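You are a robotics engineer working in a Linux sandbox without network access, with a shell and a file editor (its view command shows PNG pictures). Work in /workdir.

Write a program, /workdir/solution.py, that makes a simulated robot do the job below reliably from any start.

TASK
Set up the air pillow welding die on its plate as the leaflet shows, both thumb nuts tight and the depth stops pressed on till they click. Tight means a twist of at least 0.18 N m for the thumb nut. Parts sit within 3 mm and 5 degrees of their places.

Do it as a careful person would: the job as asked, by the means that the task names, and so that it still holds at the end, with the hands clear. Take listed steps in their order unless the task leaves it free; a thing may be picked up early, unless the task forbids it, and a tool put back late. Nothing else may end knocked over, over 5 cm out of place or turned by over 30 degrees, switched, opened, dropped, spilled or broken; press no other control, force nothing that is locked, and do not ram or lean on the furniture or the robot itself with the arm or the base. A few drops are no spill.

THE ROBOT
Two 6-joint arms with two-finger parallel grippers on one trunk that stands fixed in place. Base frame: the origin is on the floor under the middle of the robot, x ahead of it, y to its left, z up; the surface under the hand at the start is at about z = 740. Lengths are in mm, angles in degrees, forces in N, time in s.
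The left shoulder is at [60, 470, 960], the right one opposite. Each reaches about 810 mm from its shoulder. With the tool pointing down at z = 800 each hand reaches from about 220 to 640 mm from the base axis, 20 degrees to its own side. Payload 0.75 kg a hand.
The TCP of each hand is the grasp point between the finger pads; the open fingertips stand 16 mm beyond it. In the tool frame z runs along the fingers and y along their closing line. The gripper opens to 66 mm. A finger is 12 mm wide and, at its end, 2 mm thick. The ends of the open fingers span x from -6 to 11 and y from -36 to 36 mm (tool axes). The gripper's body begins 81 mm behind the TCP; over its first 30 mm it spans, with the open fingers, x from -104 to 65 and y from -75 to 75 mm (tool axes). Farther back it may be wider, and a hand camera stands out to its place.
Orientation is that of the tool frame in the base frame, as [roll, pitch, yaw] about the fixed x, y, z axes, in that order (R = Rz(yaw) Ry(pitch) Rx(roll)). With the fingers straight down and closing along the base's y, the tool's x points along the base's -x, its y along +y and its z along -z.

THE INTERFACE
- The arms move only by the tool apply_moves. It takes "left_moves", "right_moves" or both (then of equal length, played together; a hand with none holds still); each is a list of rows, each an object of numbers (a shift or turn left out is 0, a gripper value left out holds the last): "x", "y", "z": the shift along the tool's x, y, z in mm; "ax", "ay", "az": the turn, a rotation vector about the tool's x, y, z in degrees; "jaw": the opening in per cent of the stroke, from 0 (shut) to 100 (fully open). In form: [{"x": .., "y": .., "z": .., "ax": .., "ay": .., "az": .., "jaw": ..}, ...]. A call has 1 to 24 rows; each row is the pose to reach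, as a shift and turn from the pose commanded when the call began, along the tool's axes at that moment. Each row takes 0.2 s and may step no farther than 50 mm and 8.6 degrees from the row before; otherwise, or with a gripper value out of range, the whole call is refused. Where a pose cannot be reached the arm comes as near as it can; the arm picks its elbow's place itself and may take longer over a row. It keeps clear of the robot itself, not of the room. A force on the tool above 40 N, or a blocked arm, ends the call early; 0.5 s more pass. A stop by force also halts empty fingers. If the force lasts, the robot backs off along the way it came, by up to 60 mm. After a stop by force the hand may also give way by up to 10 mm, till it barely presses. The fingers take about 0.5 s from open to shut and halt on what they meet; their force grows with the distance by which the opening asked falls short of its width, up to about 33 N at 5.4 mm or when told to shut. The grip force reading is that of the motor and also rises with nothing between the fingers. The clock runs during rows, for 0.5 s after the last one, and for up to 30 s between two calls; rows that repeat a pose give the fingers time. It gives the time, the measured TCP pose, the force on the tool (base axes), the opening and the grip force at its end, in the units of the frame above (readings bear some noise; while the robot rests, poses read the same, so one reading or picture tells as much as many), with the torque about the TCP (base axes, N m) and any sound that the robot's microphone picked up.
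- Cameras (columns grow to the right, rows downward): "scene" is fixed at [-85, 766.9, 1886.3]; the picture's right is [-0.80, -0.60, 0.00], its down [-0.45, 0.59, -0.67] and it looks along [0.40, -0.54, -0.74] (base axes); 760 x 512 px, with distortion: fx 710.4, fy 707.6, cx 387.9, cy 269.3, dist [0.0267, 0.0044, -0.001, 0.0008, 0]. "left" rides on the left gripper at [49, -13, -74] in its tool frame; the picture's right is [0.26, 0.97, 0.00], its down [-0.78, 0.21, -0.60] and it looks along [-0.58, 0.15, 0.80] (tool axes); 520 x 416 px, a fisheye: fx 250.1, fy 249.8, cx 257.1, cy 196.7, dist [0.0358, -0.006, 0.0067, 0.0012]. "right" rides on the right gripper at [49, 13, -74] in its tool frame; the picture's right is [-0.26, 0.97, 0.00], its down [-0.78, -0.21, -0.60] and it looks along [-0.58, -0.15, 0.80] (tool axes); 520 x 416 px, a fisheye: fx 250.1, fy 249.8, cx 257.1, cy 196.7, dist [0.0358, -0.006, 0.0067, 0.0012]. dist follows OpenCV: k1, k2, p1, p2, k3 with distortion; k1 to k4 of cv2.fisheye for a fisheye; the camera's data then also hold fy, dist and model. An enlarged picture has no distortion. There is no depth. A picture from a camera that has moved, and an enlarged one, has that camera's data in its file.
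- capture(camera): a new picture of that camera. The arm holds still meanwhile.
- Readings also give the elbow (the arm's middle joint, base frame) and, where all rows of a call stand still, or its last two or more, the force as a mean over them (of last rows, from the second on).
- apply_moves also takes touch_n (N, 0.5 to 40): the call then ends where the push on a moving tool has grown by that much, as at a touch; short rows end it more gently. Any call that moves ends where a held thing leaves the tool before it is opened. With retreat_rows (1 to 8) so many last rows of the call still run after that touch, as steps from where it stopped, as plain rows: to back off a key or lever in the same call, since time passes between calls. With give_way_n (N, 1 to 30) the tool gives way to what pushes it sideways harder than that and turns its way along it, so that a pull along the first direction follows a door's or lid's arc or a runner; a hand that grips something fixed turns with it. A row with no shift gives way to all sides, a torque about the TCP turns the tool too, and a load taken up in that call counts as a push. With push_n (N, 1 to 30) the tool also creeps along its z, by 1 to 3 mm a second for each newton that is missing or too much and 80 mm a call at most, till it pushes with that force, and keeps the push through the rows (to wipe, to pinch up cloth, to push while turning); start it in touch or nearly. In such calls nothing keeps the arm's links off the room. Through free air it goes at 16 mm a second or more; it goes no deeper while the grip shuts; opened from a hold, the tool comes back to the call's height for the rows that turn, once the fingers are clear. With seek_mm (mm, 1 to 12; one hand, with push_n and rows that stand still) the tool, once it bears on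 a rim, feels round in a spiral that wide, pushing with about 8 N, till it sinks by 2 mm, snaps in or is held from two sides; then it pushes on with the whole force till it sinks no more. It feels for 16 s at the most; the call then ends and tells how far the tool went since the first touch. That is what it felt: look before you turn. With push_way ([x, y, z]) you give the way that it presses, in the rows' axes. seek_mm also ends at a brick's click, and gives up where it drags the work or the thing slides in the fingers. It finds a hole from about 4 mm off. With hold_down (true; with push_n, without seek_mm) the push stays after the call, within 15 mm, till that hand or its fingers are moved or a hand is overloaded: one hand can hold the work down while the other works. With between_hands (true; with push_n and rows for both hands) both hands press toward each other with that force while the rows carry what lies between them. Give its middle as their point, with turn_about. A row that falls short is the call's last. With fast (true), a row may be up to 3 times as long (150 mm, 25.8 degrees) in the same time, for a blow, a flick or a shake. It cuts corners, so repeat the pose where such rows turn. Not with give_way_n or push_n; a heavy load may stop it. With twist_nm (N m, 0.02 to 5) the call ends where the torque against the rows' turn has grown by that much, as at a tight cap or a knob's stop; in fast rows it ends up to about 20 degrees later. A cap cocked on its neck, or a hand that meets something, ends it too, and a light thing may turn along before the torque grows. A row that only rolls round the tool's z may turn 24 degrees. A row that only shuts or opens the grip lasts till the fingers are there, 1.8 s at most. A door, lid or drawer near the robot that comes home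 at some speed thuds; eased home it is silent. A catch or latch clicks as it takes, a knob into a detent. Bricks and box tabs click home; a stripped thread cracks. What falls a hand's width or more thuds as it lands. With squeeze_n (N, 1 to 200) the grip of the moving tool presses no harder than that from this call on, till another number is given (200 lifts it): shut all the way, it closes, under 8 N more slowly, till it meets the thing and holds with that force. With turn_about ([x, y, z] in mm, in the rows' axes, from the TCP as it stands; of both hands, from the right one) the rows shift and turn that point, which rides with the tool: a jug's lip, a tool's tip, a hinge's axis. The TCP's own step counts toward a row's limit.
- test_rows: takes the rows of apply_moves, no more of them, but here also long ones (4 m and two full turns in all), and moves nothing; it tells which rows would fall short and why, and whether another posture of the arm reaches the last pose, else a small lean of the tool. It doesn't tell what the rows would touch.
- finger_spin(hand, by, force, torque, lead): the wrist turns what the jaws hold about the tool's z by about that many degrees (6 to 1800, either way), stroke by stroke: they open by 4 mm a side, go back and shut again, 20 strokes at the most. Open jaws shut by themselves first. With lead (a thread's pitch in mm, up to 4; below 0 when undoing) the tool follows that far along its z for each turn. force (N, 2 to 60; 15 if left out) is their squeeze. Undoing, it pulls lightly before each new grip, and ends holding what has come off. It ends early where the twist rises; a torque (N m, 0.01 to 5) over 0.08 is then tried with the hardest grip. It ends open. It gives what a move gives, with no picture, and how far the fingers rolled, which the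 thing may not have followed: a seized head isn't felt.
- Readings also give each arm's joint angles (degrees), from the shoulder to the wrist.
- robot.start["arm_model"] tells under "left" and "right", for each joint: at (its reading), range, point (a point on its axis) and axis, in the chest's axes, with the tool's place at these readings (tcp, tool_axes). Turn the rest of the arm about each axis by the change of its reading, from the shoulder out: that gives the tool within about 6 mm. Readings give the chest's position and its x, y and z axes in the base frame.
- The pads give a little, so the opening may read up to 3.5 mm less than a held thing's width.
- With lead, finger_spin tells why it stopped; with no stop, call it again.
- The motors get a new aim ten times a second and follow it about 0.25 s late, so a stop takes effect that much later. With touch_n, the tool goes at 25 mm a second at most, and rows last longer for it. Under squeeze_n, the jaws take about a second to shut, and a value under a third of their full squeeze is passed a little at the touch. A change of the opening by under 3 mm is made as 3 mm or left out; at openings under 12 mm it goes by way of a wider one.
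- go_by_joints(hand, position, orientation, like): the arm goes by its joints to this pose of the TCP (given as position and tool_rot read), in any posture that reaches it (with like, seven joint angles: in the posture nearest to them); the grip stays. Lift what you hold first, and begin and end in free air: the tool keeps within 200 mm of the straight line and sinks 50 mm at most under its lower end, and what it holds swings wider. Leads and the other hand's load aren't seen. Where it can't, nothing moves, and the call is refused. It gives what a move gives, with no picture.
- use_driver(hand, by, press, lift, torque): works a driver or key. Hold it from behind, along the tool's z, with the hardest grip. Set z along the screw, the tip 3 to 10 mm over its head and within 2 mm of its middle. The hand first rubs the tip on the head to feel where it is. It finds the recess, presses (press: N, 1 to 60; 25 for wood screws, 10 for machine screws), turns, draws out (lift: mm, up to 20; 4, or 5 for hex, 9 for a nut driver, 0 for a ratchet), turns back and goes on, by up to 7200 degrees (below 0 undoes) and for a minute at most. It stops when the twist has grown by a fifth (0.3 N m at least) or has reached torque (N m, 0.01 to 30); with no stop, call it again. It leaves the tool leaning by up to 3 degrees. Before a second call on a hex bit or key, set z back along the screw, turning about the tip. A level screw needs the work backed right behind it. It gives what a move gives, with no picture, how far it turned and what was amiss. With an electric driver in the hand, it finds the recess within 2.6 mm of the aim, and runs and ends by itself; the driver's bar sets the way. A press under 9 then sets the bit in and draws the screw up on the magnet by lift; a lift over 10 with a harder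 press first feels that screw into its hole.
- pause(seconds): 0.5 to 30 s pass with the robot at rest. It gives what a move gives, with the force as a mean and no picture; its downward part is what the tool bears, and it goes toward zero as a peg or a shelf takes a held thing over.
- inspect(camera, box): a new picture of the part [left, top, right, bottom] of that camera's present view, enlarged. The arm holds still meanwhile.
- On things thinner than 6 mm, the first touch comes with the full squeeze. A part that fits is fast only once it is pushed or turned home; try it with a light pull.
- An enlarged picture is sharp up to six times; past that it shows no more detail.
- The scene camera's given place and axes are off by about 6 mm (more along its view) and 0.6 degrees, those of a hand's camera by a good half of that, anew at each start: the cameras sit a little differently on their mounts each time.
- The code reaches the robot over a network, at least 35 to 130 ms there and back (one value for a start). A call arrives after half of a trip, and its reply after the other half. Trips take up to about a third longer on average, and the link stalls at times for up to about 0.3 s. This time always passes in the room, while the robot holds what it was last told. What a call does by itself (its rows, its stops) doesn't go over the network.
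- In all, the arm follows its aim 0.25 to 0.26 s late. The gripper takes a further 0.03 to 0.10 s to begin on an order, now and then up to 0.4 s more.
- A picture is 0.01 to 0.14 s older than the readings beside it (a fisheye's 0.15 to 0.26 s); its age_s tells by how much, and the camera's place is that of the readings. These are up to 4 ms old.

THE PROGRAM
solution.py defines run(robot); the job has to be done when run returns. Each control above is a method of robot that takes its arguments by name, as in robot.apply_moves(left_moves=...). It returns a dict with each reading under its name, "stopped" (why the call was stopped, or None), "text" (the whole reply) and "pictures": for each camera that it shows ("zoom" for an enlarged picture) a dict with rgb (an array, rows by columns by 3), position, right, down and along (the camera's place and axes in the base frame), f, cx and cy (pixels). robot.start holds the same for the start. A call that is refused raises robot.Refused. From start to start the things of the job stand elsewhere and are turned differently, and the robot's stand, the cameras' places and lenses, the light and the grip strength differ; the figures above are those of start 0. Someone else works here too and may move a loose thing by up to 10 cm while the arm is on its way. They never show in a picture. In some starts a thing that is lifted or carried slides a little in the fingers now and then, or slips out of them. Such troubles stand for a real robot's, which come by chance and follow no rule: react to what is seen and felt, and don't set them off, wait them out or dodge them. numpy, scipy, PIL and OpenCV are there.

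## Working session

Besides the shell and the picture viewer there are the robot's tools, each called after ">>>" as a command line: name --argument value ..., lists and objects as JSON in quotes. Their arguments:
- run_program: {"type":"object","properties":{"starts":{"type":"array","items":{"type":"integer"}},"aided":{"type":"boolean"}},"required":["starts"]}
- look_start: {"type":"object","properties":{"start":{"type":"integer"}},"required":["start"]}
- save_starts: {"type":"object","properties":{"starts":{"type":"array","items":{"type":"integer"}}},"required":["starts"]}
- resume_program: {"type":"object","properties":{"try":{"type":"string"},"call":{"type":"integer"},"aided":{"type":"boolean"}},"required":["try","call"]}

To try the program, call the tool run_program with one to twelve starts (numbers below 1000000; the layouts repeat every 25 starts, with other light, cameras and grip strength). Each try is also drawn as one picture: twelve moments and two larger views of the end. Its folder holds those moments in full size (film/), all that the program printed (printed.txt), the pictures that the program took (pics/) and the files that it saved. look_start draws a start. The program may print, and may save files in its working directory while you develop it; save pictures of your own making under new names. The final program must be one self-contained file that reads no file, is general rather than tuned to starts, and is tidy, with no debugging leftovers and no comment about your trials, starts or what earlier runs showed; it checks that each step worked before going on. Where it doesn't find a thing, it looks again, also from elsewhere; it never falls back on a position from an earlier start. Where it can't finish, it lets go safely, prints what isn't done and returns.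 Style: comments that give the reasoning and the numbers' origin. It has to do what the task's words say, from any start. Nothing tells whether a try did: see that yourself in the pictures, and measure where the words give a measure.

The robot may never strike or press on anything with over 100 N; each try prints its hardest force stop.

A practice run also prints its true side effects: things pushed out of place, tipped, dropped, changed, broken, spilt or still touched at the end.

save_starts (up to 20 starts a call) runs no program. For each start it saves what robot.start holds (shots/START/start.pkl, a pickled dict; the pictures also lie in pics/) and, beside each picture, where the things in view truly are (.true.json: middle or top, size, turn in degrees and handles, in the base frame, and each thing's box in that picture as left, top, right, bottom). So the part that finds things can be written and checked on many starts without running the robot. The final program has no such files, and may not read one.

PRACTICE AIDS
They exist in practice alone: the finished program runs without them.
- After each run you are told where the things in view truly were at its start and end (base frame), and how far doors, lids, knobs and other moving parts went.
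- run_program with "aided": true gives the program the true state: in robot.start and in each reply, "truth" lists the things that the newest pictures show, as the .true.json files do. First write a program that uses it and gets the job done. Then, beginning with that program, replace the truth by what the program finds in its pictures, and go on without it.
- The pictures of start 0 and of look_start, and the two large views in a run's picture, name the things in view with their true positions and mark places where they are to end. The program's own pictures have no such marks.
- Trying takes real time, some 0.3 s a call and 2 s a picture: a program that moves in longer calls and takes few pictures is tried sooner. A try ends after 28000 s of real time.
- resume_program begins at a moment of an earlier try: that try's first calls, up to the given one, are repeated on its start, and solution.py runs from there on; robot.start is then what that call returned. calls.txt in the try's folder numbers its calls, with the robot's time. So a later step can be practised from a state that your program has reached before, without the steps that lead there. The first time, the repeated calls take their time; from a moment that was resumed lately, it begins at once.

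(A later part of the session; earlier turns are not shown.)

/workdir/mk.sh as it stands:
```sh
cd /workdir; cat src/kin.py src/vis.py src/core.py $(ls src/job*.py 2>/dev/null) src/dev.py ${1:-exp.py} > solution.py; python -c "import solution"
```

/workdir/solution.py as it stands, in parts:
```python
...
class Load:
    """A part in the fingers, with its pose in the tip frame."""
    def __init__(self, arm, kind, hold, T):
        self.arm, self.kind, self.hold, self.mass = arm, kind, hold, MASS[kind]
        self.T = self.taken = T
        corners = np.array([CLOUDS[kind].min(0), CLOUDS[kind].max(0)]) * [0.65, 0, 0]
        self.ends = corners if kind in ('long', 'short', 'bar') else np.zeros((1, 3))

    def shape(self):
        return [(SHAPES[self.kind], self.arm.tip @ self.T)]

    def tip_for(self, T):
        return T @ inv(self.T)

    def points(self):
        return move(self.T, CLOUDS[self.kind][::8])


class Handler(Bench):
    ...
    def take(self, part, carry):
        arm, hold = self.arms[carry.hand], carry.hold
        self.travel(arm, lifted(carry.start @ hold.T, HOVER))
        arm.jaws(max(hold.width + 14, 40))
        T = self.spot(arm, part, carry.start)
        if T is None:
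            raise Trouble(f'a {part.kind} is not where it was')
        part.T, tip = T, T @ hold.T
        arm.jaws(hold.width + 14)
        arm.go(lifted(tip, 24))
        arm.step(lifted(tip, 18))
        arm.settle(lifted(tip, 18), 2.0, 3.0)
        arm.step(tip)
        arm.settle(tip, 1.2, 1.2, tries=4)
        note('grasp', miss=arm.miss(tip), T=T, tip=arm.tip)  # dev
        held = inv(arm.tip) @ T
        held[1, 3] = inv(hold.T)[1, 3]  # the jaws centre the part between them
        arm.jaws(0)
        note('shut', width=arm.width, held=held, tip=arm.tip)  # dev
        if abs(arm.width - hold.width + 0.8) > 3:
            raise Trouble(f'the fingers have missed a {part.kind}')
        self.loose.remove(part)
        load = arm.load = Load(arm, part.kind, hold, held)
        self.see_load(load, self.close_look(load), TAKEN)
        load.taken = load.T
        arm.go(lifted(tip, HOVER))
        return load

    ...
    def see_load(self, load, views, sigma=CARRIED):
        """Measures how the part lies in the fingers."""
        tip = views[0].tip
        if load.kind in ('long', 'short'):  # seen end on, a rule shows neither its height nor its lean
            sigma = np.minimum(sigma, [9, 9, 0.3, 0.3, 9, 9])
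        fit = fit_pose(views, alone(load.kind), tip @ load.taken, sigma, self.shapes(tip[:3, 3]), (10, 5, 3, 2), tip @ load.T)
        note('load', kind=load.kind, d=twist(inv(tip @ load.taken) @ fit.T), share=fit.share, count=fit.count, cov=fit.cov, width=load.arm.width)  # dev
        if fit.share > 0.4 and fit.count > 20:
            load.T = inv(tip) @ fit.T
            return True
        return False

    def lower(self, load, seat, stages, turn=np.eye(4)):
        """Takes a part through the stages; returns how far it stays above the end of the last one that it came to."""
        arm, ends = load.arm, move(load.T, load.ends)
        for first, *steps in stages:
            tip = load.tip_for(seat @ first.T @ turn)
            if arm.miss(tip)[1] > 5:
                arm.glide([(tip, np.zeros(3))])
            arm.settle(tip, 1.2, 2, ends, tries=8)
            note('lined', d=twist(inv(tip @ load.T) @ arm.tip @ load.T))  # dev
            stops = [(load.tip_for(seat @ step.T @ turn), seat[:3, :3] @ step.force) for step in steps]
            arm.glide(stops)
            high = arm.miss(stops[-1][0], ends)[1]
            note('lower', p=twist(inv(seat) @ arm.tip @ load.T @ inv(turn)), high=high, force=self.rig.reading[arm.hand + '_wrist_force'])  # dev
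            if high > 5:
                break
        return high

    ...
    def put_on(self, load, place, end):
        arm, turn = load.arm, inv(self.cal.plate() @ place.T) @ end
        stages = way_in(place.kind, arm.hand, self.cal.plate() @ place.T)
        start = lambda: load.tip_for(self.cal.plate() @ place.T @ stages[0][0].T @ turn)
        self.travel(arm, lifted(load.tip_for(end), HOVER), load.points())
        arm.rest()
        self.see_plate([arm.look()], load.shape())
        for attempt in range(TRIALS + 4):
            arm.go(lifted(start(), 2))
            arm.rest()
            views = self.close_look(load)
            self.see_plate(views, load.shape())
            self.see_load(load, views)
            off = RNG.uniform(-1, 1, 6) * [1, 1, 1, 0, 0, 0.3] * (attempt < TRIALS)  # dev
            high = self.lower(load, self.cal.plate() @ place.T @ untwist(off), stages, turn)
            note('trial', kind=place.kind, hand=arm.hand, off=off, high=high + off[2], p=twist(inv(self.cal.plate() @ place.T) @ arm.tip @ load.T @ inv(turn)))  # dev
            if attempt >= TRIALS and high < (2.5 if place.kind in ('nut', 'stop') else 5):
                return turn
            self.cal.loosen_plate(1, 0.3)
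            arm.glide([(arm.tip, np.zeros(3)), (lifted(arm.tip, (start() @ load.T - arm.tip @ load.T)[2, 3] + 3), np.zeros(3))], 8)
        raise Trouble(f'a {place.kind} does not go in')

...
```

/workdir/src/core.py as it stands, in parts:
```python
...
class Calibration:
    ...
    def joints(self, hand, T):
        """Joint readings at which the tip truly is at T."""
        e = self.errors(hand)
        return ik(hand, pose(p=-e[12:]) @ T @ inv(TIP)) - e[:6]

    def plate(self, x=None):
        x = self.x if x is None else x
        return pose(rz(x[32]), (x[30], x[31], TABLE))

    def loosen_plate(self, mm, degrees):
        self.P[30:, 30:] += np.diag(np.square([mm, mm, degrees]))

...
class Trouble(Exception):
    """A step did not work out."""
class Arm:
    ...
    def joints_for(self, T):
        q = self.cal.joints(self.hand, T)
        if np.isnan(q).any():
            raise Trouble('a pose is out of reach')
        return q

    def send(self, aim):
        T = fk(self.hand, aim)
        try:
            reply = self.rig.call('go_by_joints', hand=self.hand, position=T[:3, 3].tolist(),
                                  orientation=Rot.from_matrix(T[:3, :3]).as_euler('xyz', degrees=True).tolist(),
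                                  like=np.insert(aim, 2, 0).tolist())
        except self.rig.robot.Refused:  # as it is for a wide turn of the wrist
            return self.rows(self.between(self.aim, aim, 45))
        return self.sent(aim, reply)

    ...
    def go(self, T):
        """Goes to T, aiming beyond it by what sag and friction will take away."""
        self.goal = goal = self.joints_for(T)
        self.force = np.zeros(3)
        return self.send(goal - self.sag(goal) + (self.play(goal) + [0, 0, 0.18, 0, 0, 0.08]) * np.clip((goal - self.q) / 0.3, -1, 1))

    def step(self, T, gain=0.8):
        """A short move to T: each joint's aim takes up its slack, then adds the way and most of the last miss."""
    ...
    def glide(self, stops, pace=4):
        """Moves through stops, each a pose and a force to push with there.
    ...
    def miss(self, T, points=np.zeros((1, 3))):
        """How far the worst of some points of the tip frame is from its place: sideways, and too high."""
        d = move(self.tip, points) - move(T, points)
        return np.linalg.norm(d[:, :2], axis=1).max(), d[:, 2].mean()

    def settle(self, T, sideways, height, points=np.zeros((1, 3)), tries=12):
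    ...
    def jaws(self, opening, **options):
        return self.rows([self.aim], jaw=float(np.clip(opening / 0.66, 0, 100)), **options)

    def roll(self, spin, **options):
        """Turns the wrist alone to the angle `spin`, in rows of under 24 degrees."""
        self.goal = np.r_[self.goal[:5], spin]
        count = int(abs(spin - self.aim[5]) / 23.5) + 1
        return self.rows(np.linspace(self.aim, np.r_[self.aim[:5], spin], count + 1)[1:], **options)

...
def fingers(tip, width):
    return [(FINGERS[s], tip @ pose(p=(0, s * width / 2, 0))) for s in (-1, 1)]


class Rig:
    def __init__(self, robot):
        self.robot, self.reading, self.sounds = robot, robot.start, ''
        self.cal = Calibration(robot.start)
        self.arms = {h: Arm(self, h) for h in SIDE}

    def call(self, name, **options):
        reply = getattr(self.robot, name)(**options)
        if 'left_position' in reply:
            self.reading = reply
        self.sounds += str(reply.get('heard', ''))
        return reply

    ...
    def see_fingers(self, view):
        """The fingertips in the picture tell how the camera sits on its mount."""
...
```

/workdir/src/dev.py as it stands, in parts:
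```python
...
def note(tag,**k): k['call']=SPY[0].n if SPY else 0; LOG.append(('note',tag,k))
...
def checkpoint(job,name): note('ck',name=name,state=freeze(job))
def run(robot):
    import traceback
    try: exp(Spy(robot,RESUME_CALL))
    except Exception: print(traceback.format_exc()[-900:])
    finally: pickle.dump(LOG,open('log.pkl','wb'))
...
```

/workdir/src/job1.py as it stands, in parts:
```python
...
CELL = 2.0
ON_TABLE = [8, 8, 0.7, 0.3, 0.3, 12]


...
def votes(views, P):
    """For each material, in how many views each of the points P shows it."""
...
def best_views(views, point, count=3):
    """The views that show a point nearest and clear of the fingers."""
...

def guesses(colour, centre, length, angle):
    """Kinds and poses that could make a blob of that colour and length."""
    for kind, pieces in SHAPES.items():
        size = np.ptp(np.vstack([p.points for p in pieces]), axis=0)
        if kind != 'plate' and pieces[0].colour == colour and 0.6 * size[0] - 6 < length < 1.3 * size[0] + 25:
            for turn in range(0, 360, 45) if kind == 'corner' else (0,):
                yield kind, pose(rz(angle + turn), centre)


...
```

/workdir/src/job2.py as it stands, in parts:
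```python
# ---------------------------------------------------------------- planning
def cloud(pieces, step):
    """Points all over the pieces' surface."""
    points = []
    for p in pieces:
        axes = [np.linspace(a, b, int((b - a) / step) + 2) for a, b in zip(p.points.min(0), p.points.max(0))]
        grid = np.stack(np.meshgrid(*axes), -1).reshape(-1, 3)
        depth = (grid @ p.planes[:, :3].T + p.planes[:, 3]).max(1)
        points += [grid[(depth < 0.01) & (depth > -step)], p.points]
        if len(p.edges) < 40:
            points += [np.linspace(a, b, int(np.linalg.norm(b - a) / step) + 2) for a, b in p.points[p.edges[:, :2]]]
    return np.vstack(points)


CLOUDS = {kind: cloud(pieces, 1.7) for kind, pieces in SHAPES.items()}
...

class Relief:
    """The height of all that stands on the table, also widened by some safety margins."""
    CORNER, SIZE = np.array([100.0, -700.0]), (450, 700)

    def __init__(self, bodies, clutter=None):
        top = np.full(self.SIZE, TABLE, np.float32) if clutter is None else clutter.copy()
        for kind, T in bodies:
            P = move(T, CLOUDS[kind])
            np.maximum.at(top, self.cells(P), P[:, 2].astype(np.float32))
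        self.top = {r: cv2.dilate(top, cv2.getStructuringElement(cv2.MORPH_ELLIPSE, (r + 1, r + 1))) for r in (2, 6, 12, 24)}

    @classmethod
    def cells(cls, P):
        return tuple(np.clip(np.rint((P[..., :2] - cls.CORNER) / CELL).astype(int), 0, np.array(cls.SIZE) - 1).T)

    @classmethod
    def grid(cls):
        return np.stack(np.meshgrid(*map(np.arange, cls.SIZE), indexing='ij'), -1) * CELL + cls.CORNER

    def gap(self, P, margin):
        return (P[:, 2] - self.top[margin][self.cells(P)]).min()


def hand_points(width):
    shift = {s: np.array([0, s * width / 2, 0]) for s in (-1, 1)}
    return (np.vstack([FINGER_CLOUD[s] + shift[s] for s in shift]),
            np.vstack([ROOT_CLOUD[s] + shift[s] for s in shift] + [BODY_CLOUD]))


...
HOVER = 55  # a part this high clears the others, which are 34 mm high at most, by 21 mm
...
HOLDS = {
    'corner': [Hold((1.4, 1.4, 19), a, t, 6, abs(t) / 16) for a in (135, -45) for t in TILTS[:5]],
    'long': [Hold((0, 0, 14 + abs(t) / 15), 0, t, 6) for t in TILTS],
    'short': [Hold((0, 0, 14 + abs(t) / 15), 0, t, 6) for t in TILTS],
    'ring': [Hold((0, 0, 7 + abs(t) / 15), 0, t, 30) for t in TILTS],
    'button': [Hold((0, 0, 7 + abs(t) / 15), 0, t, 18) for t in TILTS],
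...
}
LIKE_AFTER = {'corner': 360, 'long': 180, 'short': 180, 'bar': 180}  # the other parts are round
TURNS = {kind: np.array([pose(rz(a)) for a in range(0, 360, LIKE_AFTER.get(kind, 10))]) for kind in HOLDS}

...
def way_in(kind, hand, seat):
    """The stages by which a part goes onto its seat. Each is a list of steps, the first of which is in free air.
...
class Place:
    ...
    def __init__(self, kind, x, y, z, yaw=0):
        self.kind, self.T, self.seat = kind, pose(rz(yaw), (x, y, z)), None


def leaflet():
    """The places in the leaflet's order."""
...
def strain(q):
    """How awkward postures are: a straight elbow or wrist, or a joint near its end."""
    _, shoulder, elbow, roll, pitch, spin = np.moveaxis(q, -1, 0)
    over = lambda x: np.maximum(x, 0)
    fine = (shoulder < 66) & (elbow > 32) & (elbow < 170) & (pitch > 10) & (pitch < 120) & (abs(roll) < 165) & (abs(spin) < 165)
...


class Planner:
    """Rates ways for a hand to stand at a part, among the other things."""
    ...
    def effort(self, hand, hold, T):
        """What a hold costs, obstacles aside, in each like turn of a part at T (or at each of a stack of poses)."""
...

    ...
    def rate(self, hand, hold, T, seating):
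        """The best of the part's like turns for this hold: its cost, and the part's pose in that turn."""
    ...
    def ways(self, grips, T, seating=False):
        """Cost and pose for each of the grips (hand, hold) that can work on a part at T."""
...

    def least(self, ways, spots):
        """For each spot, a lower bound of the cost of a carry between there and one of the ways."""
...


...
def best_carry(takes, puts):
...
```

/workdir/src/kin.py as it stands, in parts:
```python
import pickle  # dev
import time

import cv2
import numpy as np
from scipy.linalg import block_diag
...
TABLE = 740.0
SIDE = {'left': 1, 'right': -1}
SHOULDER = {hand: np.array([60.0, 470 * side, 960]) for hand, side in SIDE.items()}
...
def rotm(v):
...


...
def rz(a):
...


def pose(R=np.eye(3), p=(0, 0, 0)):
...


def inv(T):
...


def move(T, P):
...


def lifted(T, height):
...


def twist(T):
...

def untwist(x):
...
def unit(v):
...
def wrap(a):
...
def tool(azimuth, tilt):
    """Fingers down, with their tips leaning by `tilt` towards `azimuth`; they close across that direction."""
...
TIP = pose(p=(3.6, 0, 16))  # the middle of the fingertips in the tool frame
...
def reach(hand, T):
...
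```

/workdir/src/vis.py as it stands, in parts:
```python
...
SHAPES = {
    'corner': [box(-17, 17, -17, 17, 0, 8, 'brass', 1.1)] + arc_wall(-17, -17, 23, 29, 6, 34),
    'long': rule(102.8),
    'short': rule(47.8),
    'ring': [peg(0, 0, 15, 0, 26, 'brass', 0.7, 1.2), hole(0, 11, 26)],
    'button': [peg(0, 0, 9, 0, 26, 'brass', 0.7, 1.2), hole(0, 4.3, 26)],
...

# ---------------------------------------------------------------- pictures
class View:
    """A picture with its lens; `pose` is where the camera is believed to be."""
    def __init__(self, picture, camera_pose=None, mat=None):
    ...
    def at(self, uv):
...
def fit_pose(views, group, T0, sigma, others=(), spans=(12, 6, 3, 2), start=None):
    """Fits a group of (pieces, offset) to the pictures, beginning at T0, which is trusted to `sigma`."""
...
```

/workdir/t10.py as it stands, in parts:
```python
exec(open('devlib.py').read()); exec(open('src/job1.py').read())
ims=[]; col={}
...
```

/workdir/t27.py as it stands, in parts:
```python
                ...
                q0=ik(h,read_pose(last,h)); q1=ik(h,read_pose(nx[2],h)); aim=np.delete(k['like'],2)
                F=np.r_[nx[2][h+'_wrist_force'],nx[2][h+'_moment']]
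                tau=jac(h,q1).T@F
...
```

```bash
cd /workdir; cp -r src src_bak_ctx5; python - <<'E'
import re
# move cloud()/CLOUDS to the shapes section
j2=open('src/job2.py').read()
a=j2.index('def cloud('); b=j2.index('class Relief')
block=j2[a:b]; j2=j2[:a]+j2[b:]
j2=j2.replace("""        self.kind, self.T, self.seat = kind, pose(rz(yaw), (x, y, z)), None
""","""        self.kind, self.T, self.seat = kind, pose(rz(yaw), (x, y, z)), None
        self.done = False
""")
j2=j2.replace("LIKE_AFTER = {'corner': 360, 'long': 180, 'short': 180, 'bar': 180}  # the other parts are round\n","")
open('src/job2.py','w').write(j2)
v=open('src/vis.py').read()
k=v.index('\n\n# ---------------------------------------------------------------- pictures')
v=v[:k]+"LIKE_AFTER = {'corner': 360, 'long': 180, 'short': 180, 'bar': 180}  # a turn by so much; the other parts are round\n\n\n"+block.rstrip('\n')+'\n'+v[k:]
open('src/vis.py','w').write(v)
c=open('src/core.py').read()
c=c.replace("""        try:
            reply = self.rig.call('go_by_joints'""","""        try:
            reply = self.rig.call('go_by_joints'""").replace("except self.rig.robot.Refused:  # as it is for a wide turn of the wrist","except Trouble:  # a wide turn of the wrist is refused")
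c=c.replace("""        reply = getattr(self.robot, name)(**options)
""","""        try:
            reply = getattr(self.robot, name)(**options)
        except self.robot.Refused as refusal:
            raise Trouble(f'the robot refused a move: {refusal}') from None
""")
open('src/core.py','w').write(c)
j1=open('src/job1.py').read()
j1=j1[:j1.index('def guesses(')]+'''def resting(kind, down):
    """A part's pose when it lies on its own direction `down`, with the middle of its footprint at the origin."""
    axis = np.cross(down, [0, 0, -1]) + [1e-9, 0, 0]
    R = rotm(np.degrees(np.arccos(-unit(np.array(down))[2])) * unit(axis))
    P = CLOUDS[kind] @ R.T
    return pose(R, -np.r_[(P.min(0) + P.max(0))[:2] / 2, P[:, 2].min()])


# The faces of each part's hull that it can come to lie on when it topples.
TOPPLED = {kind: [resting(kind, down) for down in faces] for kind, faces in {
    'corner': [(-1, 0, 0), (0, -1, 0), (26, 0, 5), (0, 26, 5), (-26, -26, 23), (0, 0, 1)],
    'long': [(0, 26, 5)], 'short': [(0, 26, 5)], 'bar': [(0, 1, 0)],
    'ring': [(1, 0, 0)], 'button': [(1, 0, 0)], 'nut': [(1, 0, 0)], 'stop': [(1, 0, 0)]}.items()}


class Part:
    """A loose part, with how well it matched the pictures."""
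    def __init__(self, kind, T, share=1.0, count=0):
        self.kind, self.T, self.share, self.count = kind, T, share, count


class Blob:
    """Neighbouring cells over a floor that show one colour from all sides."""
    def __init__(self, colour, cells, floor):
        (x, y), (a, b), angle = cv2.minAreaRect(cells.astype(np.float32))
        self.colour, self.middle = colour, np.array([x, y, floor])
        self.length, self.angle = max(a, b), angle + 90 * (b > a)

    def guesses(self, kinds, toppled):
        """Kinds, rests and poses that could make this blob."""
        for kind in (k for k in kinds if SHAPES[k][0].colour == self.colour):
            for rest, span in [(np.eye(4), LIKE_AFTER.get(kind, 1))] + [(rest, 360) for rest in TOPPLED[kind]] * toppled:
                length = np.ptp(move(rest, CLOUDS[kind])[:, :2], axis=0).max()
                if 0.6 * length - 6 < self.length < 1.3 * length + 25:
                    for turn in range(0, span, 45 if length < 60 else 180):
                        yield kind, rest, pose(rz(self.angle + turn), self.middle)

    def identify(self, views, kinds, others, toppled=False):
        """The part that explains most of the outline seen here, and explains it best."""
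        best = Part(None, None, 0.0)
        for kind, rest, T in self.guesses(kinds, toppled):
            fit = fit_pose(views, [(SHAPES[kind], rest)], T, looseness(T), others, (10, 5, 3, 2))
            if fit.count > 15 and fit.count * fit.share ** 2 > best.count * best.share ** 2:
                best = Part(kind, fit.T @ rest, fit.share, fit.count)
        return best


def looseness(T):
    """How far a part may be from a pose guessed for it: the mat holds it level, the plate's pins and pockets don't."""
    return [8, 8, 0.7, 0.3, 0.3, 12] if T[2, 3] < TABLE + 5 else [8, 8, 3, 5, 5, 12]
'''
j1=j1.replace("ON_TABLE = [8, 8, 0.7, 0.3, 0.3, 12]\n","")
open('src/job1.py','w').write(j1)
E
cat > src/job3.py <<'E'


# ---------------------------------------------------------------- the bench
def alone(kind):
    return [(SHAPES[kind], np.eye(4))]


def stand(hand, x, y, z, azimuth=0, tilt=0):
    """A pose given for the left hand, mirrored for the right one."""
    return pose(tool(azimuth * SIDE[hand], tilt), (x, y * SIDE[hand], z))


def raised(hand, T, height):
    """A tip pose that is higher, and as much nearer to the shoulder as the arm's length calls for."""
    T, inward = lifted(T, height), unit(np.r_[(SHOULDER[hand] - T[:3, 3])[:2], 0])
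    while reach(hand, T @ inv(TIP)) > 590:
        T = pose(p=5 * inward) @ T
    return T


NOTHING, NO_FORCE = np.zeros((0, 3)), np.zeros(3)
PARK = (280, 480, 960)
# Stands from which a hand's camera sees the middle of the table, its near edge, and that hand's side of it.
FAR_LOOKS = [(350, 150, 950), (440, 250, 950), (500, 130, 860, -45), (480, 140, 880, -130), (520, 40, 880, -60, 25)]
NEAR_LOOKS = [(380, 130, 860, -60), (330, 100, 860, -150), (280, 60, 880)]
SIDE_LOOKS = [(560, 270, 950), (680, 330, 900, -20, 30), (600, 430, 930, 0, 15), (470, 440, 950), (330, 430, 950),
              (300, 280, 950, 20)]
# The colours that rule out a part of a colour. Brass mirrors light, so pale does not rule it out.
RIVALS = {'brass': ('green', 'blue', 'red'), 'blue': ('green', 'red'), 'red': ('green', 'blue'),
          'pale': ('green', 'blue', 'red', 'brass')}


class Bench:
    """What stands where, and how the arms get about without touching it."""
    def __init__(self, robot):
        self.rig = Rig(robot)
        self.cal, self.arms = self.rig.cal, self.rig.arms
        self.loose, self.places = [], leaflet()
        self.clutter = self.free = self.home = None

    def bodies(self, skip=None, plate=True):
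        return ([(p.kind, p.T) for p in self.loose if p is not skip]
                + [(p.kind, self.cal.plate() @ p.seat) for p in self.places if p.seat is not None and p is not skip]
                + [('plate', self.cal.plate())] * plate)

    def shapes(self, point, skip=None, plate=True):
        """The bodies that may hide something around a point."""
        return [(SHAPES[kind], T) for kind, T in self.bodies(skip, plate) if np.linalg.norm(T[:3, 3] - point) < 300]

    def relief(self, skip=None):
        return Relief(self.bodies(skip), self.clutter)

    def missing(self):
        """The kinds of which fewer are known than the leaflet still calls for."""
        return [kind for kind in HOLDS if sum(p.kind == kind for p in self.loose)
                < sum(p.kind == kind and p.seat is None for p in self.places)]

    def park(self, but=None):
        for hand, arm in self.arms.items():
            if arm is not but and np.linalg.norm(arm.tip[:3, 3] - stand(hand, *PARK)[:3, 3]) > 30:
                self.follow(arm, stand(hand, *PARK))

    def travel(self, arm, T):
        self.park(but=arm)
        self.follow(arm, T)

    def follow(self, arm, T):
        """Goes to T by the joints, over higher waypoints where the straight way would come too low."""
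        relief, here = self.relief(), arm.tip
        points = np.vstack([*hand_points(arm.width), arm.load.points() if arm.load else NOTHING])[::3]

        def clear(a, b):
            qa, qb = arm.joints_for(a), arm.joints_for(b)
            between = np.linspace(qa, qb, int(np.abs(qb - qa).max() / 1.5) + 3)[1:-1]
            return min(relief.gap(move(self.cal.tip(arm.hand, q), points), 12) for q in between) > 12

        for up, down in ((0, 0), (0, 25), (25, 0), (25, 25), (50, 50), (90, 90), (140, 140)):
            stops = [here] + [raised(arm.hand, here, up)] * (up > 0) + [raised(arm.hand, T, down)] * (down > 0) + [T]
            if clear(stops[up > 0], stops[-1 - (down > 0)]):
                break
        for stop in stops[1:]:
            if (arm.glide([(stop, NO_FORCE)], 25) if arm.load else arm.go(stop))['stopped']:
                raise Trouble('an arm was stopped on its way')

    def hover_over(self, point, sides, height):
        """Brings an open hand over a point, from so many sides in turn; yields its arm each time."""
        relief, points, options = self.relief(), np.vstack(hand_points(66)), []
        for hand in SIDE:
            for azimuth in range(0, 360, 20):
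                for tilt in (0, 15, 30, 45):
                    T = pose(tool(azimuth, tilt), point) @ pose(p=(0, 0, -height / np.cos(np.radians(tilt))))
                    cost = strain(self.cal.joints(hand, T)) + tilt / 30
                    if cost < np.inf and relief.gap(move(T, points), 12) > 10:
                        options.append((cost, azimuth, self.arms[hand], T))
        for _ in range(sides):
            if options:
                _, azimuth, arm, T = min(options, key=lambda option: option[0])
                options = [option for option in options if abs(wrap(option[1] - azimuth)) > 70]
                self.travel(arm, T)
                arm.jaws(66)
                yield arm

    def see_plate(self, views, held=()):
        fit = self.rig.see_plate(views, alone('plate'), self.shapes(self.cal.plate()[:3, 3], plate=False) + list(held))
        note('plate', share=fit.share, count=fit.count, x=self.cal.x.copy())  # dev
        return fit.share > 0.5 and fit.count > 40

    def find_plate(self, view):
        """Searches a picture for a pale rectangle of the plate's size with mat around it."""
        P = np.dstack([Relief.grid()[::3, ::3], np.full((150, 234), TABLE + 16)])
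        seen, scores = votes([view], P), []
        offsets = np.stack(np.meshgrid(*[np.arange(-38, 39) * 3 * CELL] * 2, indexing='ij'), -1)
        for yaw in self.cal.x[32] + np.arange(-90, 90, 4):
            out = (np.abs(offsets @ rz(yaw)[:2, :2]) - [100, 172]).max(-1)
            score = sum(cv2.filter2D(image, -1, mask / mask.sum(), borderType=cv2.BORDER_CONSTANT) for image, mask in (
                (seen['pale'] + seen['brass'] - seen['green'], (out < 0) & (out > -40)),
                (seen['green'] - seen['pale'], (out > 0) & (out < 25))))
            scores.append((score.max(), *P[np.unravel_index(score.argmax(), score.shape)][:2], yaw))
        before = self.cal.x.copy(), self.cal.P.copy()
        self.cal.x[30:] = max(scores)[1:]
        self.cal.P[30:], self.cal.P[:, 30:] = 0, 0
        self.cal.loosen_plate(20, 5)
        if self.see_plate([view]):
            return True
        self.cal.x, self.cal.P = before
        return False

    def orient_plate(self, views):
        """Only the dark boss tells the plate's ends apart."""
        seen = votes(views, move(self.cal.plate(), np.array([[[-26, 99, 24], [26, -99, 24]]])))
        boss = (seen['dark'] - seen['pale'])[0]
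        self.cal.x[32] = wrap(self.cal.x[32] + 180 * (boss[0] < boss[1]))

    def calibrate_cameras(self):
        for hand, arm in self.arms.items():
            arm.go(stand(hand, *PARK))
        for arm in self.arms.values():
            arm.jaws(66)
            self.rig.see_fingers(arm.look())
            arm.jaws(20)
            self.rig.see_fingers(arm.look(arm.tip[:3, 3], 60))
            arm.jaws(66)

    def survey(self):
        """Looks at the plate, which also calibrates the arms, and then over all the table."""
        first, views, found = self.home is None, [], False
        near = not first and self.cal.plate()[0, 3] < 450
        self.park()
        self.cal.loosen_plate(3, 1)
        for hand, arm in self.arms.items():
            arm.jaws(66)
            for look in NEAR_LOOKS * (not first) + FAR_LOOKS + SIDE_LOOKS:
                arm.go(stand(hand, *look))
                views.append(arm.look())
                if look in (NEAR_LOOKS if near else FAR_LOOKS) or not found:
                    found |= self.see_plate(views[-1:]) or not found and self.find_plate(views[-1])
            arm.go(stand(hand, *PARK))
        if not found:
            raise Trouble('the plate is not to be seen')
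        views = [self.rig.place(view) for view in views]
        if first:
            self.orient_plate(views)
            self.home = self.cal.plate()
        self.scan(views, first)

    def measure(self, part, views):
        """Fits a known part anew; False if it is not there."""
        frame = pose(p=np.r_[part.T[:2, 3], move(part.T, CLOUDS[part.kind])[:, 2].min()])
        rest = inv(frame) @ part.T
        fit = fit_pose(views, [(SHAPES[part.kind], rest)], frame, looseness(frame), self.shapes(frame[:3, 3], part), (16, 8, 4, 2))
        note('spot', kind=part.kind, T0=part.T, T=fit.T @ rest, share=fit.share, count=fit.count)  # dev
        if fit.share < 0.5 or fit.count < 16:
            return False
        part.T = fit.T @ rest
        return True

    def scan(self, views, first):
        """Finds the loose parts, the bare mat and the clutter: a spot is taken if no view shows mat there."""
        self.loose = [part for part in self.loose if self.measure(part, best_views(views, part.T[:3, 3]))]
        P = np.dstack([Relief.grid(), np.full(Relief.SIZE, TABLE + 4)])
        on_plate = (np.abs(move(inv(self.cal.plate()), P)[..., :2]) < [104, 176]).all(-1)
        P[on_plate, 2] += 18
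        seen, doubtful = votes(views, P), []
        unknown = Relief(self.bodies(plate=False)).top[6] < TABLE + 1
        for colour, rivals in RIVALS.items():
            against = sum(seen[rival] for rival in rivals) + seen['pale'] * on_plate
            mask = (seen[colour] > 1.2) & (against < 0.25 * seen[colour]) & unknown
            mask = cv2.morphologyEx(mask.astype(np.uint8), cv2.MORPH_CLOSE, np.ones((3, 3)))
            count, label = cv2.connectedComponents(cv2.morphologyEx(mask, cv2.MORPH_OPEN, np.ones((3, 3))))
            for cells in (P[label == i] for i in range(1, count)):
                if 15 < len(cells) < 2500:
                    blob = Blob(colour, cells[:, :2], np.median(cells[:, 2]) - 4)
                    part = blob.identify(best_views(views, blob.middle), HOLDS if first else self.missing(), self.shapes(blob.middle))
                    note('blob', colour=colour, at=blob.middle, n=len(cells), found=(part.kind, part.share, part.count))  # dev
                    if first and part.share > 0.55:
                        self.loose.append(part)
                    else:
                        doubtful.append((part.share, blob))
        self.map_clutter(seen, P)
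        for _, blob in sorted(doubtful, key=lambda entry: -entry[0]):
            if any(blob.guesses(self.missing(), True)):
                close = [arm.look() for arm in self.hover_over(blob.middle, 3, 75)]
                part = blob.identify(close + best_views(views, blob.middle, 3 - len(close)), self.missing(), self.shapes(blob.middle), True)
                note('close', colour=blob.colour, at=blob.middle, looks=len(close), found=(part.kind, part.share, part.count), T=part.T)  # dev
                self.loose += [part] * (part.share > 0.5)
        self.map_clutter(seen, P)

    def map_clutter(self, seen, P):
        self.free = (seen['green'] > 0.5) | (Relief(self.bodies()).top[24] > TABLE + 1)
        other = (sum(seen.values()) > 0.8) & ~self.free & (P[..., 0] > 320) & (np.abs(P[..., 1]) < 560)
        inward = cv2.distanceTransform(cv2.morphologyEx(other.astype(np.uint8), cv2.MORPH_OPEN, np.ones((3, 3))), cv2.DIST_L2, 3)
        # An unknown thing is taken to be as high as a part at its edge, and to rise inward as the leaflet does.
        self.clutter = (TABLE + np.minimum(34 * (inward > 0) + 2.5 * CELL * inward, 300)).astype(np.float32)
E
cat > src/job4.py <<'E'


# ---------------------------------------------------------------- handling
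WORK = pose(p=(360, 0, TABLE))  # the plate's place while it is built on: both hands can stand upright over it here
MASS = {'corner': 0.13, 'long': 0.5, 'short': 0.23, 'ring': 0.07, 'button': 0.04, 'bar': 0.08, 'nut': 0.01, 'stop': 0.01}
NUT_START, PITCH = 7, 1.25  # a nut drops 4 mm onto its M8 stud and has the other 7 mm to be screwed
# How far a part may be from where it is expected in the fingers (mm, degrees): when they have just shut on it,
# and after a carry, in which it may have slid down.
TAKEN, CARRIED = [1.5, 0.6, 0.6, 0.8, 0.8, 3.0], [0.5, 0.4, 3.0, 1.2, 2.0, 1.5]


class Load:
    """A part in the fingers, with its pose in the tip frame."""
    def __init__(self, arm, kind, hold, T):
        self.arm, self.kind, self.hold, self.mass = arm, kind, hold, MASS[kind]
        self.T = self.taken = T
        corners = np.array([CLOUDS[kind].min(0), CLOUDS[kind].max(0)]) * [0.65, 0, 0]
        self.ends = corners if kind in ('long', 'short', 'bar') else np.zeros((1, 3))

    def shape(self):
        return [(SHAPES[self.kind], self.arm.tip @ self.T)]

    def tip_for(self, T):
        return T @ inv(self.T)

    def points(self):
        return move(self.T, CLOUDS[self.kind][::8])

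    def look(self):
        return [self.arm.look(), self.arm.look(move(self.arm.tip @ self.T, np.array([0, 0, 8])), 60)]


class Handler(Bench):
    """Takes parts, sets them down and puts them on the plate."""
    def take(self, part, carry):
        arm, hold, part.T = self.arms[carry.hand], carry.hold, carry.start
        self.travel(arm, lifted(part.T @ hold.T, HOVER))
        arm.jaws(max(hold.width + 14, 40))
        there = self.measure(part, [arm.look()])
        self.loose.remove(part)
        if not there:
            raise Trouble(f'a {part.kind} is not where it was')
        tip = part.T @ hold.T
        arm.jaws(hold.width + 14)
        arm.go(lifted(tip, 24))
        arm.step(lifted(tip, 18))
        arm.settle(lifted(tip, 18), 2.0, 3.0)
        arm.step(tip)
        arm.settle(tip, 1.2, 1.2, tries=4)
        note('grasp', miss=arm.miss(tip), T=part.T, tip=arm.tip)  # dev
        held = inv(arm.tip) @ part.T
        held[1, 3] = inv(hold.T)[1, 3]  # the jaws centre the part between them
        arm.jaws(0)
        note('shut', width=arm.width, held=held, tip=arm.tip)  # dev
        if abs(arm.width - hold.width + 0.8) > 3:
            hold.extra += 0.5
            raise Trouble(f'the fingers have missed a {part.kind}')
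        load = Load(arm, part.kind, hold, held)
        self.see_load(load, load.look(), TAKEN)
        arm.load, load.taken = load, load.T
        arm.glide([(lifted(tip, HOVER), NO_FORCE)], 15)
        return load

    def see_load(self, load, views, sigma=CARRIED):
        """Measures how the part lies in the fingers."""
        tip = views[0].tip
        if load.kind in ('long', 'short'):  # seen end on, a rule shows neither its height nor its lean
            sigma = np.minimum(sigma, [9, 9, 0.3, 0.3, 9, 9])
        fit = fit_pose(views, alone(load.kind), tip @ load.taken, sigma, self.shapes(tip[:3, 3]), (10, 5, 3, 2), tip @ load.T)
        note('load', kind=load.kind, d=twist(inv(tip @ load.taken) @ fit.T), share=fit.share, count=fit.count, cov=fit.cov, width=load.arm.width)  # dev
        if fit.share < 0.25 or fit.count < 15:
            raise Trouble(f'a {load.kind} lies askew in the fingers')
        load.T = inv(tip) @ fit.T

    def release(self, arm):
        arm.load = None
        arm.go(arm.tip)  # takes the strain off the joints, or the hand would spring aside as it opens
        arm.jaws(max(arm.width + 7, 13))
        tip = arm.tip
        arm.step(raised(arm.hand, tip, 14))
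        arm.go(raised(arm.hand, tip, HOVER))

    def set_down(self, load, T):
        arm, tip = load.arm, load.tip_for(T)
        self.travel(arm, lifted(tip, HOVER))
        arm.glide([(lifted(tip, 12), NO_FORCE)], 15)
        arm.glide([(tip, np.array([0, 0, -2]))])
        self.loose.append(Part(load.kind, pose(p=np.r_[(arm.tip - tip)[:2, 3], 0]) @ T))
        self.release(arm)

    def lower(self, load, seat, stages, turn):
        """Takes a part through the stages; returns how far it stays above the end of the last one that it came to."""
        arm, ends = load.arm, move(load.T, load.ends)
        for first, *steps in stages:
            tip = load.tip_for(seat @ first.T @ turn)
            if arm.miss(tip)[1] > 5:
                arm.glide([(tip, NO_FORCE)])
            arm.settle(tip, 1.2, 2, ends, tries=8)
            note('lined', d=twist(inv(tip @ load.T) @ arm.tip @ load.T))  # dev
            stops = [(load.tip_for(seat @ step.T @ turn), seat[:3, :3] @ step.force) for step in steps]
            arm.glide(stops)
            high = arm.miss(stops[-1][0], ends)[1]
            note('lower', kind=load.kind, p=twist(inv(seat) @ arm.tip @ load.T @ inv(turn)), high=high, force=self.rig.reading[arm.hand + '_wrist_force'])  # dev
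            if high > 5:
                break
        return high

    def put_on(self, load, place, end):
        """Puts a part on its place, in the one of its like turns that the pose `end` has, and lets go of it."""
        arm, seat = load.arm, lambda: self.cal.plate() @ place.T
        turn, stages = inv(seat()) @ end, way_in(place.kind, arm.hand, seat())
        start = lambda: lifted(load.tip_for(seat() @ stages[0][0].T @ turn), 2)
        self.travel(arm, lifted(load.tip_for(end), HOVER))
        arm.rest()
        if not self.see_plate([arm.look()], load.shape()):
            raise Trouble('the plate is not where it was')
        for _ in range(4):
            arm.go(start())
            arm.rest()
            views = load.look()
            self.see_plate(views, load.shape())
            self.see_load(load, views)
            # A part that has missed stands 8 mm too high or more; a nut or a stop, which is not pushed home yet, 4 mm.
            if self.lower(load, seat(), stages, turn) < (2.5 if place.kind in ('nut', 'stop') else 5):
                place.seat = lifted(place.T, NUT_START * (place.kind == 'nut')) @ turn
                return self.release(arm)
            self.cal.loosen_plate(1, 0.3)
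            rise = (start() @ load.T - arm.tip @ load.T)[2, 3]
            arm.glide([(arm.tip, NO_FORCE), (lifted(arm.tip, rise), NO_FORCE)], 8)
        load.hold.extra += 0.5
        raise Trouble(f'a {place.kind} does not go in')

    def misfit(self, arm, place):
        """How far the part on a place is from its seat, as the hand over it sees it; None if it is not there."""
        seat = lambda: self.cal.plate() @ place.seat
        views = [arm.look(), arm.look(move(seat(), np.array([0, 0, 12])), 70)]
        self.see_plate(views)
        fit = fit_pose(views, alone(place.kind), seat(), [2, 2, 2, 2, 2, 3], self.shapes(seat()[:3, 3], place), (8, 4, 2, 2))
        note('seat', kind=place.kind, error=twist(inv(seat()) @ fit.T), share=fit.share, count=fit.count)  # dev
        return twist(inv(seat()) @ fit.T) if fit.share > 0.35 and fit.count > 20 else None

    def is_seated(self, arm, place):
        """Looks at a place from where the hand is and, if that leaves a doubt, from two more sides."""
        # The channel's walls mirror a rule, which then seems up to 4.5 mm too high; one that has missed is 8 mm too high.
        limits = [2.5, 2.5, 6, 7, 7, 5] if place.kind in ('corner', 'long', 'short') else [2.5, 2.5, 2.5, 4.5, 4.5, 180]
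        arm.jaws(50)
        for arm in chain([arm], self.hover_over((self.cal.plate() @ place.seat)[:3, 3], 2, 70)):
            error = self.misfit(arm, place)
            if error is not None and (np.abs(error) < limits).all():
                return True
        return False

    def hand_for(self, place):
        return self.arms['left' if (self.cal.plate() @ place.T)[1, 3] > 0 else 'right']

    def over_nut(self, arm, place, height, spin, aside=0.0):
        """The tip's pose round a nut at that height, with the wrist turned to `spin` and its axis `aside` mm off the stud."""
        q = arm.joints_for(lifted(self.cal.plate() @ place.T, height + 4.5) @ pose(tool(0, 0), (-TIP[0, 3], 0, 0)))
        return self.cal.tip(arm.hand, np.r_[q[:5], spin]) @ pose(p=(-aside, 0, 0))

    def grip_nut(self, arm, place, height, aside):
        arm.settle(self.over_nut(arm, place, height, arm.q[5], aside), 1.8, 2, tries=5)
        arm.jaws(0)
        if abs(arm.width - 24.5) > 3:
            raise Trouble('the fingers have missed a nut')

    def screw_down(self, place):
        """Runs a nut down its stud, stroke by stroke of the wrist, until it resists, and then tries how tight it is."""
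        arm = self.hand_for(place)
        back = 160 * SIDE[arm.hand]
        self.travel(arm, self.over_nut(arm, place, HOVER, back))
        arm.jaws(38)
        error = self.misfit(arm, place)
        if error is None:
            raise Trouble('a nut is not to be seen on its stud')
        height = np.clip(place.seat[2, 3] - place.T[2, 3] + error[2], 0, NUT_START)
        arm.go(self.over_nut(arm, place, height + 18, back))
        arm.settle(self.over_nut(arm, place, height + 14, back), 2, 3)
        for _ in range(12):
            self.grip_nut(arm, place, height, 1)
            aim, before = arm.aim, arm.q[5]
            stopped = arm.roll(-back, twist_nm=0.15)['stopped']
            height = max(height - PITCH * abs(arm.q[5] - before) / 360, 0)
            place.seat = lifted(place.T, height)
            note('stroke', stopped=stopped, q=arm.q[5], height=height, m=self.rig.reading[arm.hand + '_moment'][2], w=arm.width)  # dev
            if stopped:
                arm.send(np.r_[aim[:5], arm.q[5]])  # a stop drops the aim that bears the arm's weight
            arm.jaws(38)
            if stopped and self.twist_taken(arm, place, height) > 0.24:  # a third more than asked, for the reading's noise
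                arm.go(lifted(arm.tip, HOVER))
                seat, place.seat = place.seat, place.T
                if self.is_seated(arm, place):
                    return
                place.seat = seat
                raise Trouble('a nut is stuck above its bar')
            arm.roll(back)
        raise Trouble('a nut does not get tight')

    def twist_taken(self, arm, place, height):
        """The twist that a nut stands, less the wrist's own friction; it is tried with up to 0.3 N m."""
        turn_on = lambda: arm.roll(arm.aim[5] - 4 * SIDE[arm.hand])[arm.hand + '_moment'][2]
        arm.roll(60 * SIDE[arm.hand])
        friction = np.mean([turn_on() for _ in range(4)][1:])
        self.grip_nut(arm, place, height, TIP[0, 3])
        felt = [turn_on() - friction]
        while len(felt) < 9 and (len(felt) < 2 or min(felt[-2:]) < 0.3):
            felt.append(turn_on() - friction)
        note('tighten', friction=friction, felt=felt, w=arm.width)  # dev
        arm.roll(arm.q[5])
        arm.jaws(38)
        return sorted(felt)[-2]

    def press_home(self, place):
        """Presses on a stop with the shut fingertips, harder and harder, until it is heard to snap in."""
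        arm = self.hand_for(place)
        top = lambda azimuth: pose(tool(azimuth, 0), move(self.cal.plate() @ place.T, np.array([0, 0, 25])))
        azimuth = min(range(0, 360, 15), key=lambda a: strain(self.cal.joints(arm.hand, top(a))) + abs(wrap(a - self.bearing(arm, place))) / 90)
        self.travel(arm, lifted(top(azimuth), 30))
        arm.jaws(50)
        if self.misfit(arm, place) is None:
            raise Trouble('a stop is not to be seen on its pin')
        tip = top(azimuth)
        arm.jaws(0)
        arm.go(lifted(tip, 8))
        arm.settle(lifted(tip, 5), 1.2, 2)
        stopped = arm.glide([(tip, np.array([0, 0, -4]))])['stopped']
        for force in range(8, 49, 4):
            if stopped or self.rig.clicked or arm.miss(tip)[1] < -8:  # lower than that, the tips have slid off
                break
            stopped = arm.glide([(arm.tip, np.array([0, 0, -force]))], 8)['stopped']
            note('press', force=force, d=(arm.tip - tip)[:3, 3], f=self.rig.reading[arm.hand + '_wrist_force'], heard=self.rig.clicked)  # dev
        arm.glide([(arm.tip, NO_FORCE), (lifted(tip, 30), NO_FORCE)], 8)
        if not self.rig.clicked:
            raise Trouble('a stop has not clicked')

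    def bearing(self, arm, place):
        x, y, _ = (self.cal.plate() @ place.T)[:3, 3] - SHOULDER[arm.hand]
        return np.degrees(np.arctan2(y, x))
E
cat > src/job5.py <<'E'


# ---------------------------------------------------------------- the job
class Job(Handler):
    def squared(self):
        """The plate's pose, turned so that its x points away from the robot."""
        return self.cal.plate() @ pose(rz(180 * (abs(wrap(self.cal.x[32])) > 90)))

    def lane(self, margin):
        """The cells that the plate slides over between its own place and the place to work at."""
        mask = np.zeros(Relief.SIZE, np.uint8)
        corners = np.array([[i * (100 + margin), j * (172 + margin), 0] for i in (-1, 1) for j in (-1, 1)])
        cells = np.array(Relief.cells(np.vstack([move(T, corners) for T in (self.cal.plate(), self.home, WORK)])))
        cv2.fillConvexPoly(mask, cv2.convexHull(cells[::-1].T.astype(np.int32)), 1)
        return mask > 0

    def at_work(self):
        return np.linalg.norm(self.cal.plate()[:3, 3] - WORK[:3, 3]) < 25

    def spots(self, kind, relief):
        """Poses on the bare mat with room for a part and the fingers, off the way that the plate has to come."""
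        taken = (relief.top[24] > TABLE + 1) | ~self.free | self.lane(20) & (not self.at_work())
        room = cv2.distanceTransform((~taken).astype(np.uint8), cv2.DIST_L2, 3) * CELL
        half = CLOUDS[kind][:, 0].max()
        spine = np.linspace([-half, 0, 0], [half, 0, 0], 9)
        grid = [pose(rz(yaw), (x, y, TABLE)) for x in range(280, 680, 20) for y in range(-480, 481, 20)
                for yaw in range(0, LIKE_AFTER.get(kind, 1), 45)]
        return np.array([T for T in grid if room[Relief.cells(move(T, spine))].min() > 20]).reshape(-1, 4, 4)

    def plan(self, part, place):
        """The cheapest way to a place, or with no place just aside: its cost, its first carry, and if that ends on the mat."""
        relief = self.relief(part)
        planner = Planner(self.cal, relief, part.kind)
        grips = [(hand, hold) for hand in SIDE for hold in HOLDS[part.kind]]
        takes = planner.ways(grips, part.T)
        puts = place and planner.ways(grips, self.cal.plate() @ place.T, True)
        carry = best_carry(takes, puts or {})
        best = carry.cost, carry, False
        if carry.cost > 3.5 and takes and puts != {}:
            spots = self.spots(part.kind, relief)
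            detour = 2 + np.linalg.norm(spots[:, :3, 3] - part.T[:3, 3], axis=1) / 1000
            bounds = detour + planner.least(takes, spots) + (planner.least(puts, spots) if place else 0)
            for i in np.argsort(bounds)[:40]:
                if bounds[i] >= best[0]:
                    break
                first = best_carry(takes, planner.ways(takes, spots[i]))
                cost = detour[i] + first.cost + (best_carry(planner.ways(puts, spots[i]), puts).cost if place else 0)
                if cost < best[0]:
                    best = cost, first, True
        return best

    def let_go(self):
        """Sets down what a hand holds, on a free spot of the mat, and lifts the hands clear."""
        for arm in self.arms.values():
            if arm.load:
                load, relief = arm.load, self.relief()
                planner, spots = Planner(self.cal, relief, load.kind), self.spots(load.kind, relief)
                costs = planner.effort(arm.hand, load.hold, spots).min(-1) + np.linalg.norm(spots[:, :3, 3] - arm.tip[:3, 3], axis=1) / 300
                cost, T = min((planner.rate(arm.hand, load.hold, spots[i], False) for i in np.argsort(costs)[:10]),
                              key=lambda way: way[0], default=(np.inf, None))
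                if cost < np.inf:
                    arm.glide([(arm.tip, NO_FORCE), (raised(arm.hand, arm.tip, 35), NO_FORCE)], 8)
                    self.set_down(load, T)
            if arm.load or arm.tip[2, 3] < TABLE + HOVER:
                self.release(arm)

    def clear_lane(self):
        lane = self.lane(10)
        for part in [p for p in self.loose if lane[Relief.cells(move(p.T, CLOUDS[p.kind]))].any()]:
            cost, carry, _ = self.plan(part, None)
            if cost == np.inf:
                raise Trouble(f'a {part.kind} is in the way of the plate')
            self.set_down(self.take(part, carry), carry.end)

    def reach_plate(self, contacts, opening):
        self.park()
        for hand, arm in self.arms.items():
            self.follow(arm, lifted(self.squared() @ contacts[hand], HOVER))
            arm.jaws(50)
            if not self.see_plate([arm.look()]):
                raise Trouble('the plate is not where it was')
            arm.jaws(opening)
            tip = self.squared() @ contacts[hand]
            arm.go(lifted(tip, 14))
            arm.settle(lifted(tip, 10), 1.2, 2)
            arm.step(tip)
            arm.settle(tip, 2, 1, tries=3)

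    def slide_plate(self, contacts, target):
        """Slides the plate with both hands, whose goals run 9 mm ahead of the one that lags.

        The arms give way by some 30 mm before the plate moves; small steps keep their height meanwhile.
        """
        start = self.squared()
        way = twist(inv(start) @ target)
        length, done = np.linalg.norm(way[:3]), 0.0
        for _ in range(int(length / 4) + 15):
            for hand, arm in self.arms.items():
                arm.step(start @ untwist(way * min(done + 9, length + 4) / length) @ contacts[hand])
            done = min((inv(start) @ arm.tip - contacts[hand])[:3, 3] @ way[:3] for hand, arm in self.arms.items()) / length
            note('drag', done=done, l=(inv(start) @ self.arms['left'].tip)[:3, 3], r=(inv(start) @ self.arms['right'].tip)[:3, 3], w=[a.width for a in self.arms.values()], f=[self.rig.reading[h + '_wrist_force'][0] for h in SIDE])  # dev
            if done > length - 3:
                break
        for arm in self.arms.values():
            arm.go(arm.tip)
        self.cal.x[30:] += (twist(start @ untwist(way * done / length)) - twist(start))[[0, 1, 5]]
        self.cal.loosen_plate(10, 4)

    def leave_plate(self):
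        for arm in self.arms.values():
            arm.go(lifted(arm.tip, HOVER))
            arm.jaws(66)
        if not all([self.see_plate([arm.look()]) for arm in self.arms.values()]):
            raise Trouble('the plate has not followed the hands')

    def fetch_plate(self):
        """Pinches the plate's near rim and draws the plate to where the hands can work on it."""
        if self.at_work():
            return
        self.clear_lane()
        contacts = {hand: stand(hand, -92, 115, 12, 90) for hand in SIDE}
        self.reach_plate(contacts, 28)
        for arm in self.arms.values():
            arm.jaws(0)
            if abs(arm.width - 16.5) > 3:
                raise Trouble("the fingers have missed the plate's rim")
        self.slide_plate(contacts, WORK)
        for arm in self.arms.values():
            arm.jaws(28)
        self.leave_plate()
        for hand, arm in self.arms.items():
            for look in NEAR_LOOKS:
                self.travel(arm, stand(hand, *look))
                self.see_plate([arm.look()])
        if not self.at_work():
            raise Trouble('the plate is not within reach yet')

    def return_plate(self):
        """Pushes the plate back to where it stood, with the shut fingertips against its near side."""
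        contacts = {hand: stand(hand, -101, 115, 8, 0, 25) for hand in SIDE}
        self.reach_plate({hand: pose(p=(-5, 0, 0)) @ T for hand, T in contacts.items()}, 0)
        self.slide_plate(contacts, self.home @ inv(self.cal.plate()) @ self.squared())
        for arm in self.arms.values():
            arm.step(pose(p=(-8, 0, 0)) @ arm.tip)
        self.leave_plate()

    def fill(self, place):
        """Brings a part to a place, over a stop on the mat if no one hold serves at both ends, and makes it fast."""
        self.fetch_plate()
        for _ in range(6):
            if place.seat is not None:
                break
            parts = [p for p in self.loose if p.kind == place.kind]
            if not parts:
                raise Trouble(f'a {place.kind} is not to be found')
            (cost, carry, relay), part = min(((self.plan(p, place), p) for p in parts), key=lambda c: c[0][0])
            if cost == np.inf:
                raise Trouble(f'no {place.kind} can be brought to its place')
            note('plan', kind=place.kind, cost=cost, hand=carry.hand, tilt=carry.hold.tilt, relay=relay)  # dev
            load = self.take(part, carry)
            if relay:
                self.set_down(load, carry.end)
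                continue
            self.rig.clicked = False
            self.put_on(load, place, carry.end)
            if not self.is_seated(load.arm, place):
                place.seat = None
                raise Trouble(f'a {place.kind} does not sit in its place')
        if place.seat is None:
            raise Trouble(f'a {place.kind} gets no nearer to its place')
        if place.kind == 'nut':
            self.screw_down(place)
        if place.kind == 'stop':
            self.press_home(place)
        place.done = True

    def insist(self, step, *arguments, tries=6):
        """Does a step; after any trouble it lets go, looks over the whole table again and starts the step anew."""
        for attempt in range(tries):
            try:
                if attempt:
                    self.let_go()
                    checkpoint(self, f'r{SPY[0].n}')  # dev
                    self.survey()
                return step(*arguments)
            except Trouble as trouble:
                note('trouble', text=str(trouble))  # dev
                print(f'Trouble: {trouble}.')
        raise Trouble(f'{tries} tries have failed')

    def work(self):
        self.calibrate_cameras()
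        self.insist(self.survey)
        checkpoint(self, 'survey')  # dev
        for place in self.places:
            self.insist(self.fill, place)
            checkpoint(self, f'p{self.places.index(place)}')  # dev
        self.insist(self.return_plate, tries=1)


def run(robot):
    job = Job(robot)
    try:
        job.work()
    except Trouble as trouble:
        print(f'Giving up: {trouble}.')
    with suppress(Trouble):
        job.let_go()
        job.park()
    undone = [place.kind for place in job.places if not place.done]
    print('Not done: ' + ', '.join(undone) if undone else 'The die is set up.')
E
python - <<'E'
k=open('/workdir/src/kin.py').read()
k=k.replace("import time\n","import time\nfrom contextlib import suppress\nfrom itertools import chain\n",1)
open('/workdir/src/kin.py','w').write(k)
c=open('/workdir/src/core.py').read()
c=c.replace("self.robot, self.reading, self.sounds = robot, robot.start, ''","self.robot, self.reading, self.clicked = robot, robot.start, False")
c=c.replace("        self.sounds += str(reply.get('heard', ''))\n","        self.clicked |= any(sound in str(reply.get('heard')) for sound in ('snap', 'click'))\n")
open('/workdir/src/core.py','w').write(c)
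d=open('/workdir/src/dev.py').read()
d=d.replace("def run(robot):\n    import traceback","whole_job=run\ndef run(robot):\n    import traceback")
open('/workdir/src/dev.py','w').write(d)
E
cat > exp.py <<'E'
def exp(robot): whole_job(robot)
E
sh mk.sh; python - <<'E'
exec(open('/workdir/devlib.py').read())
for run in ('029_start3','029_start0'):
    L=load(run)
    print(set(str(r.get('heard')) for n,k,r in L if n not in('note','refused')))
E
```

```text
{'snap', 'None'}
{'None'}
```

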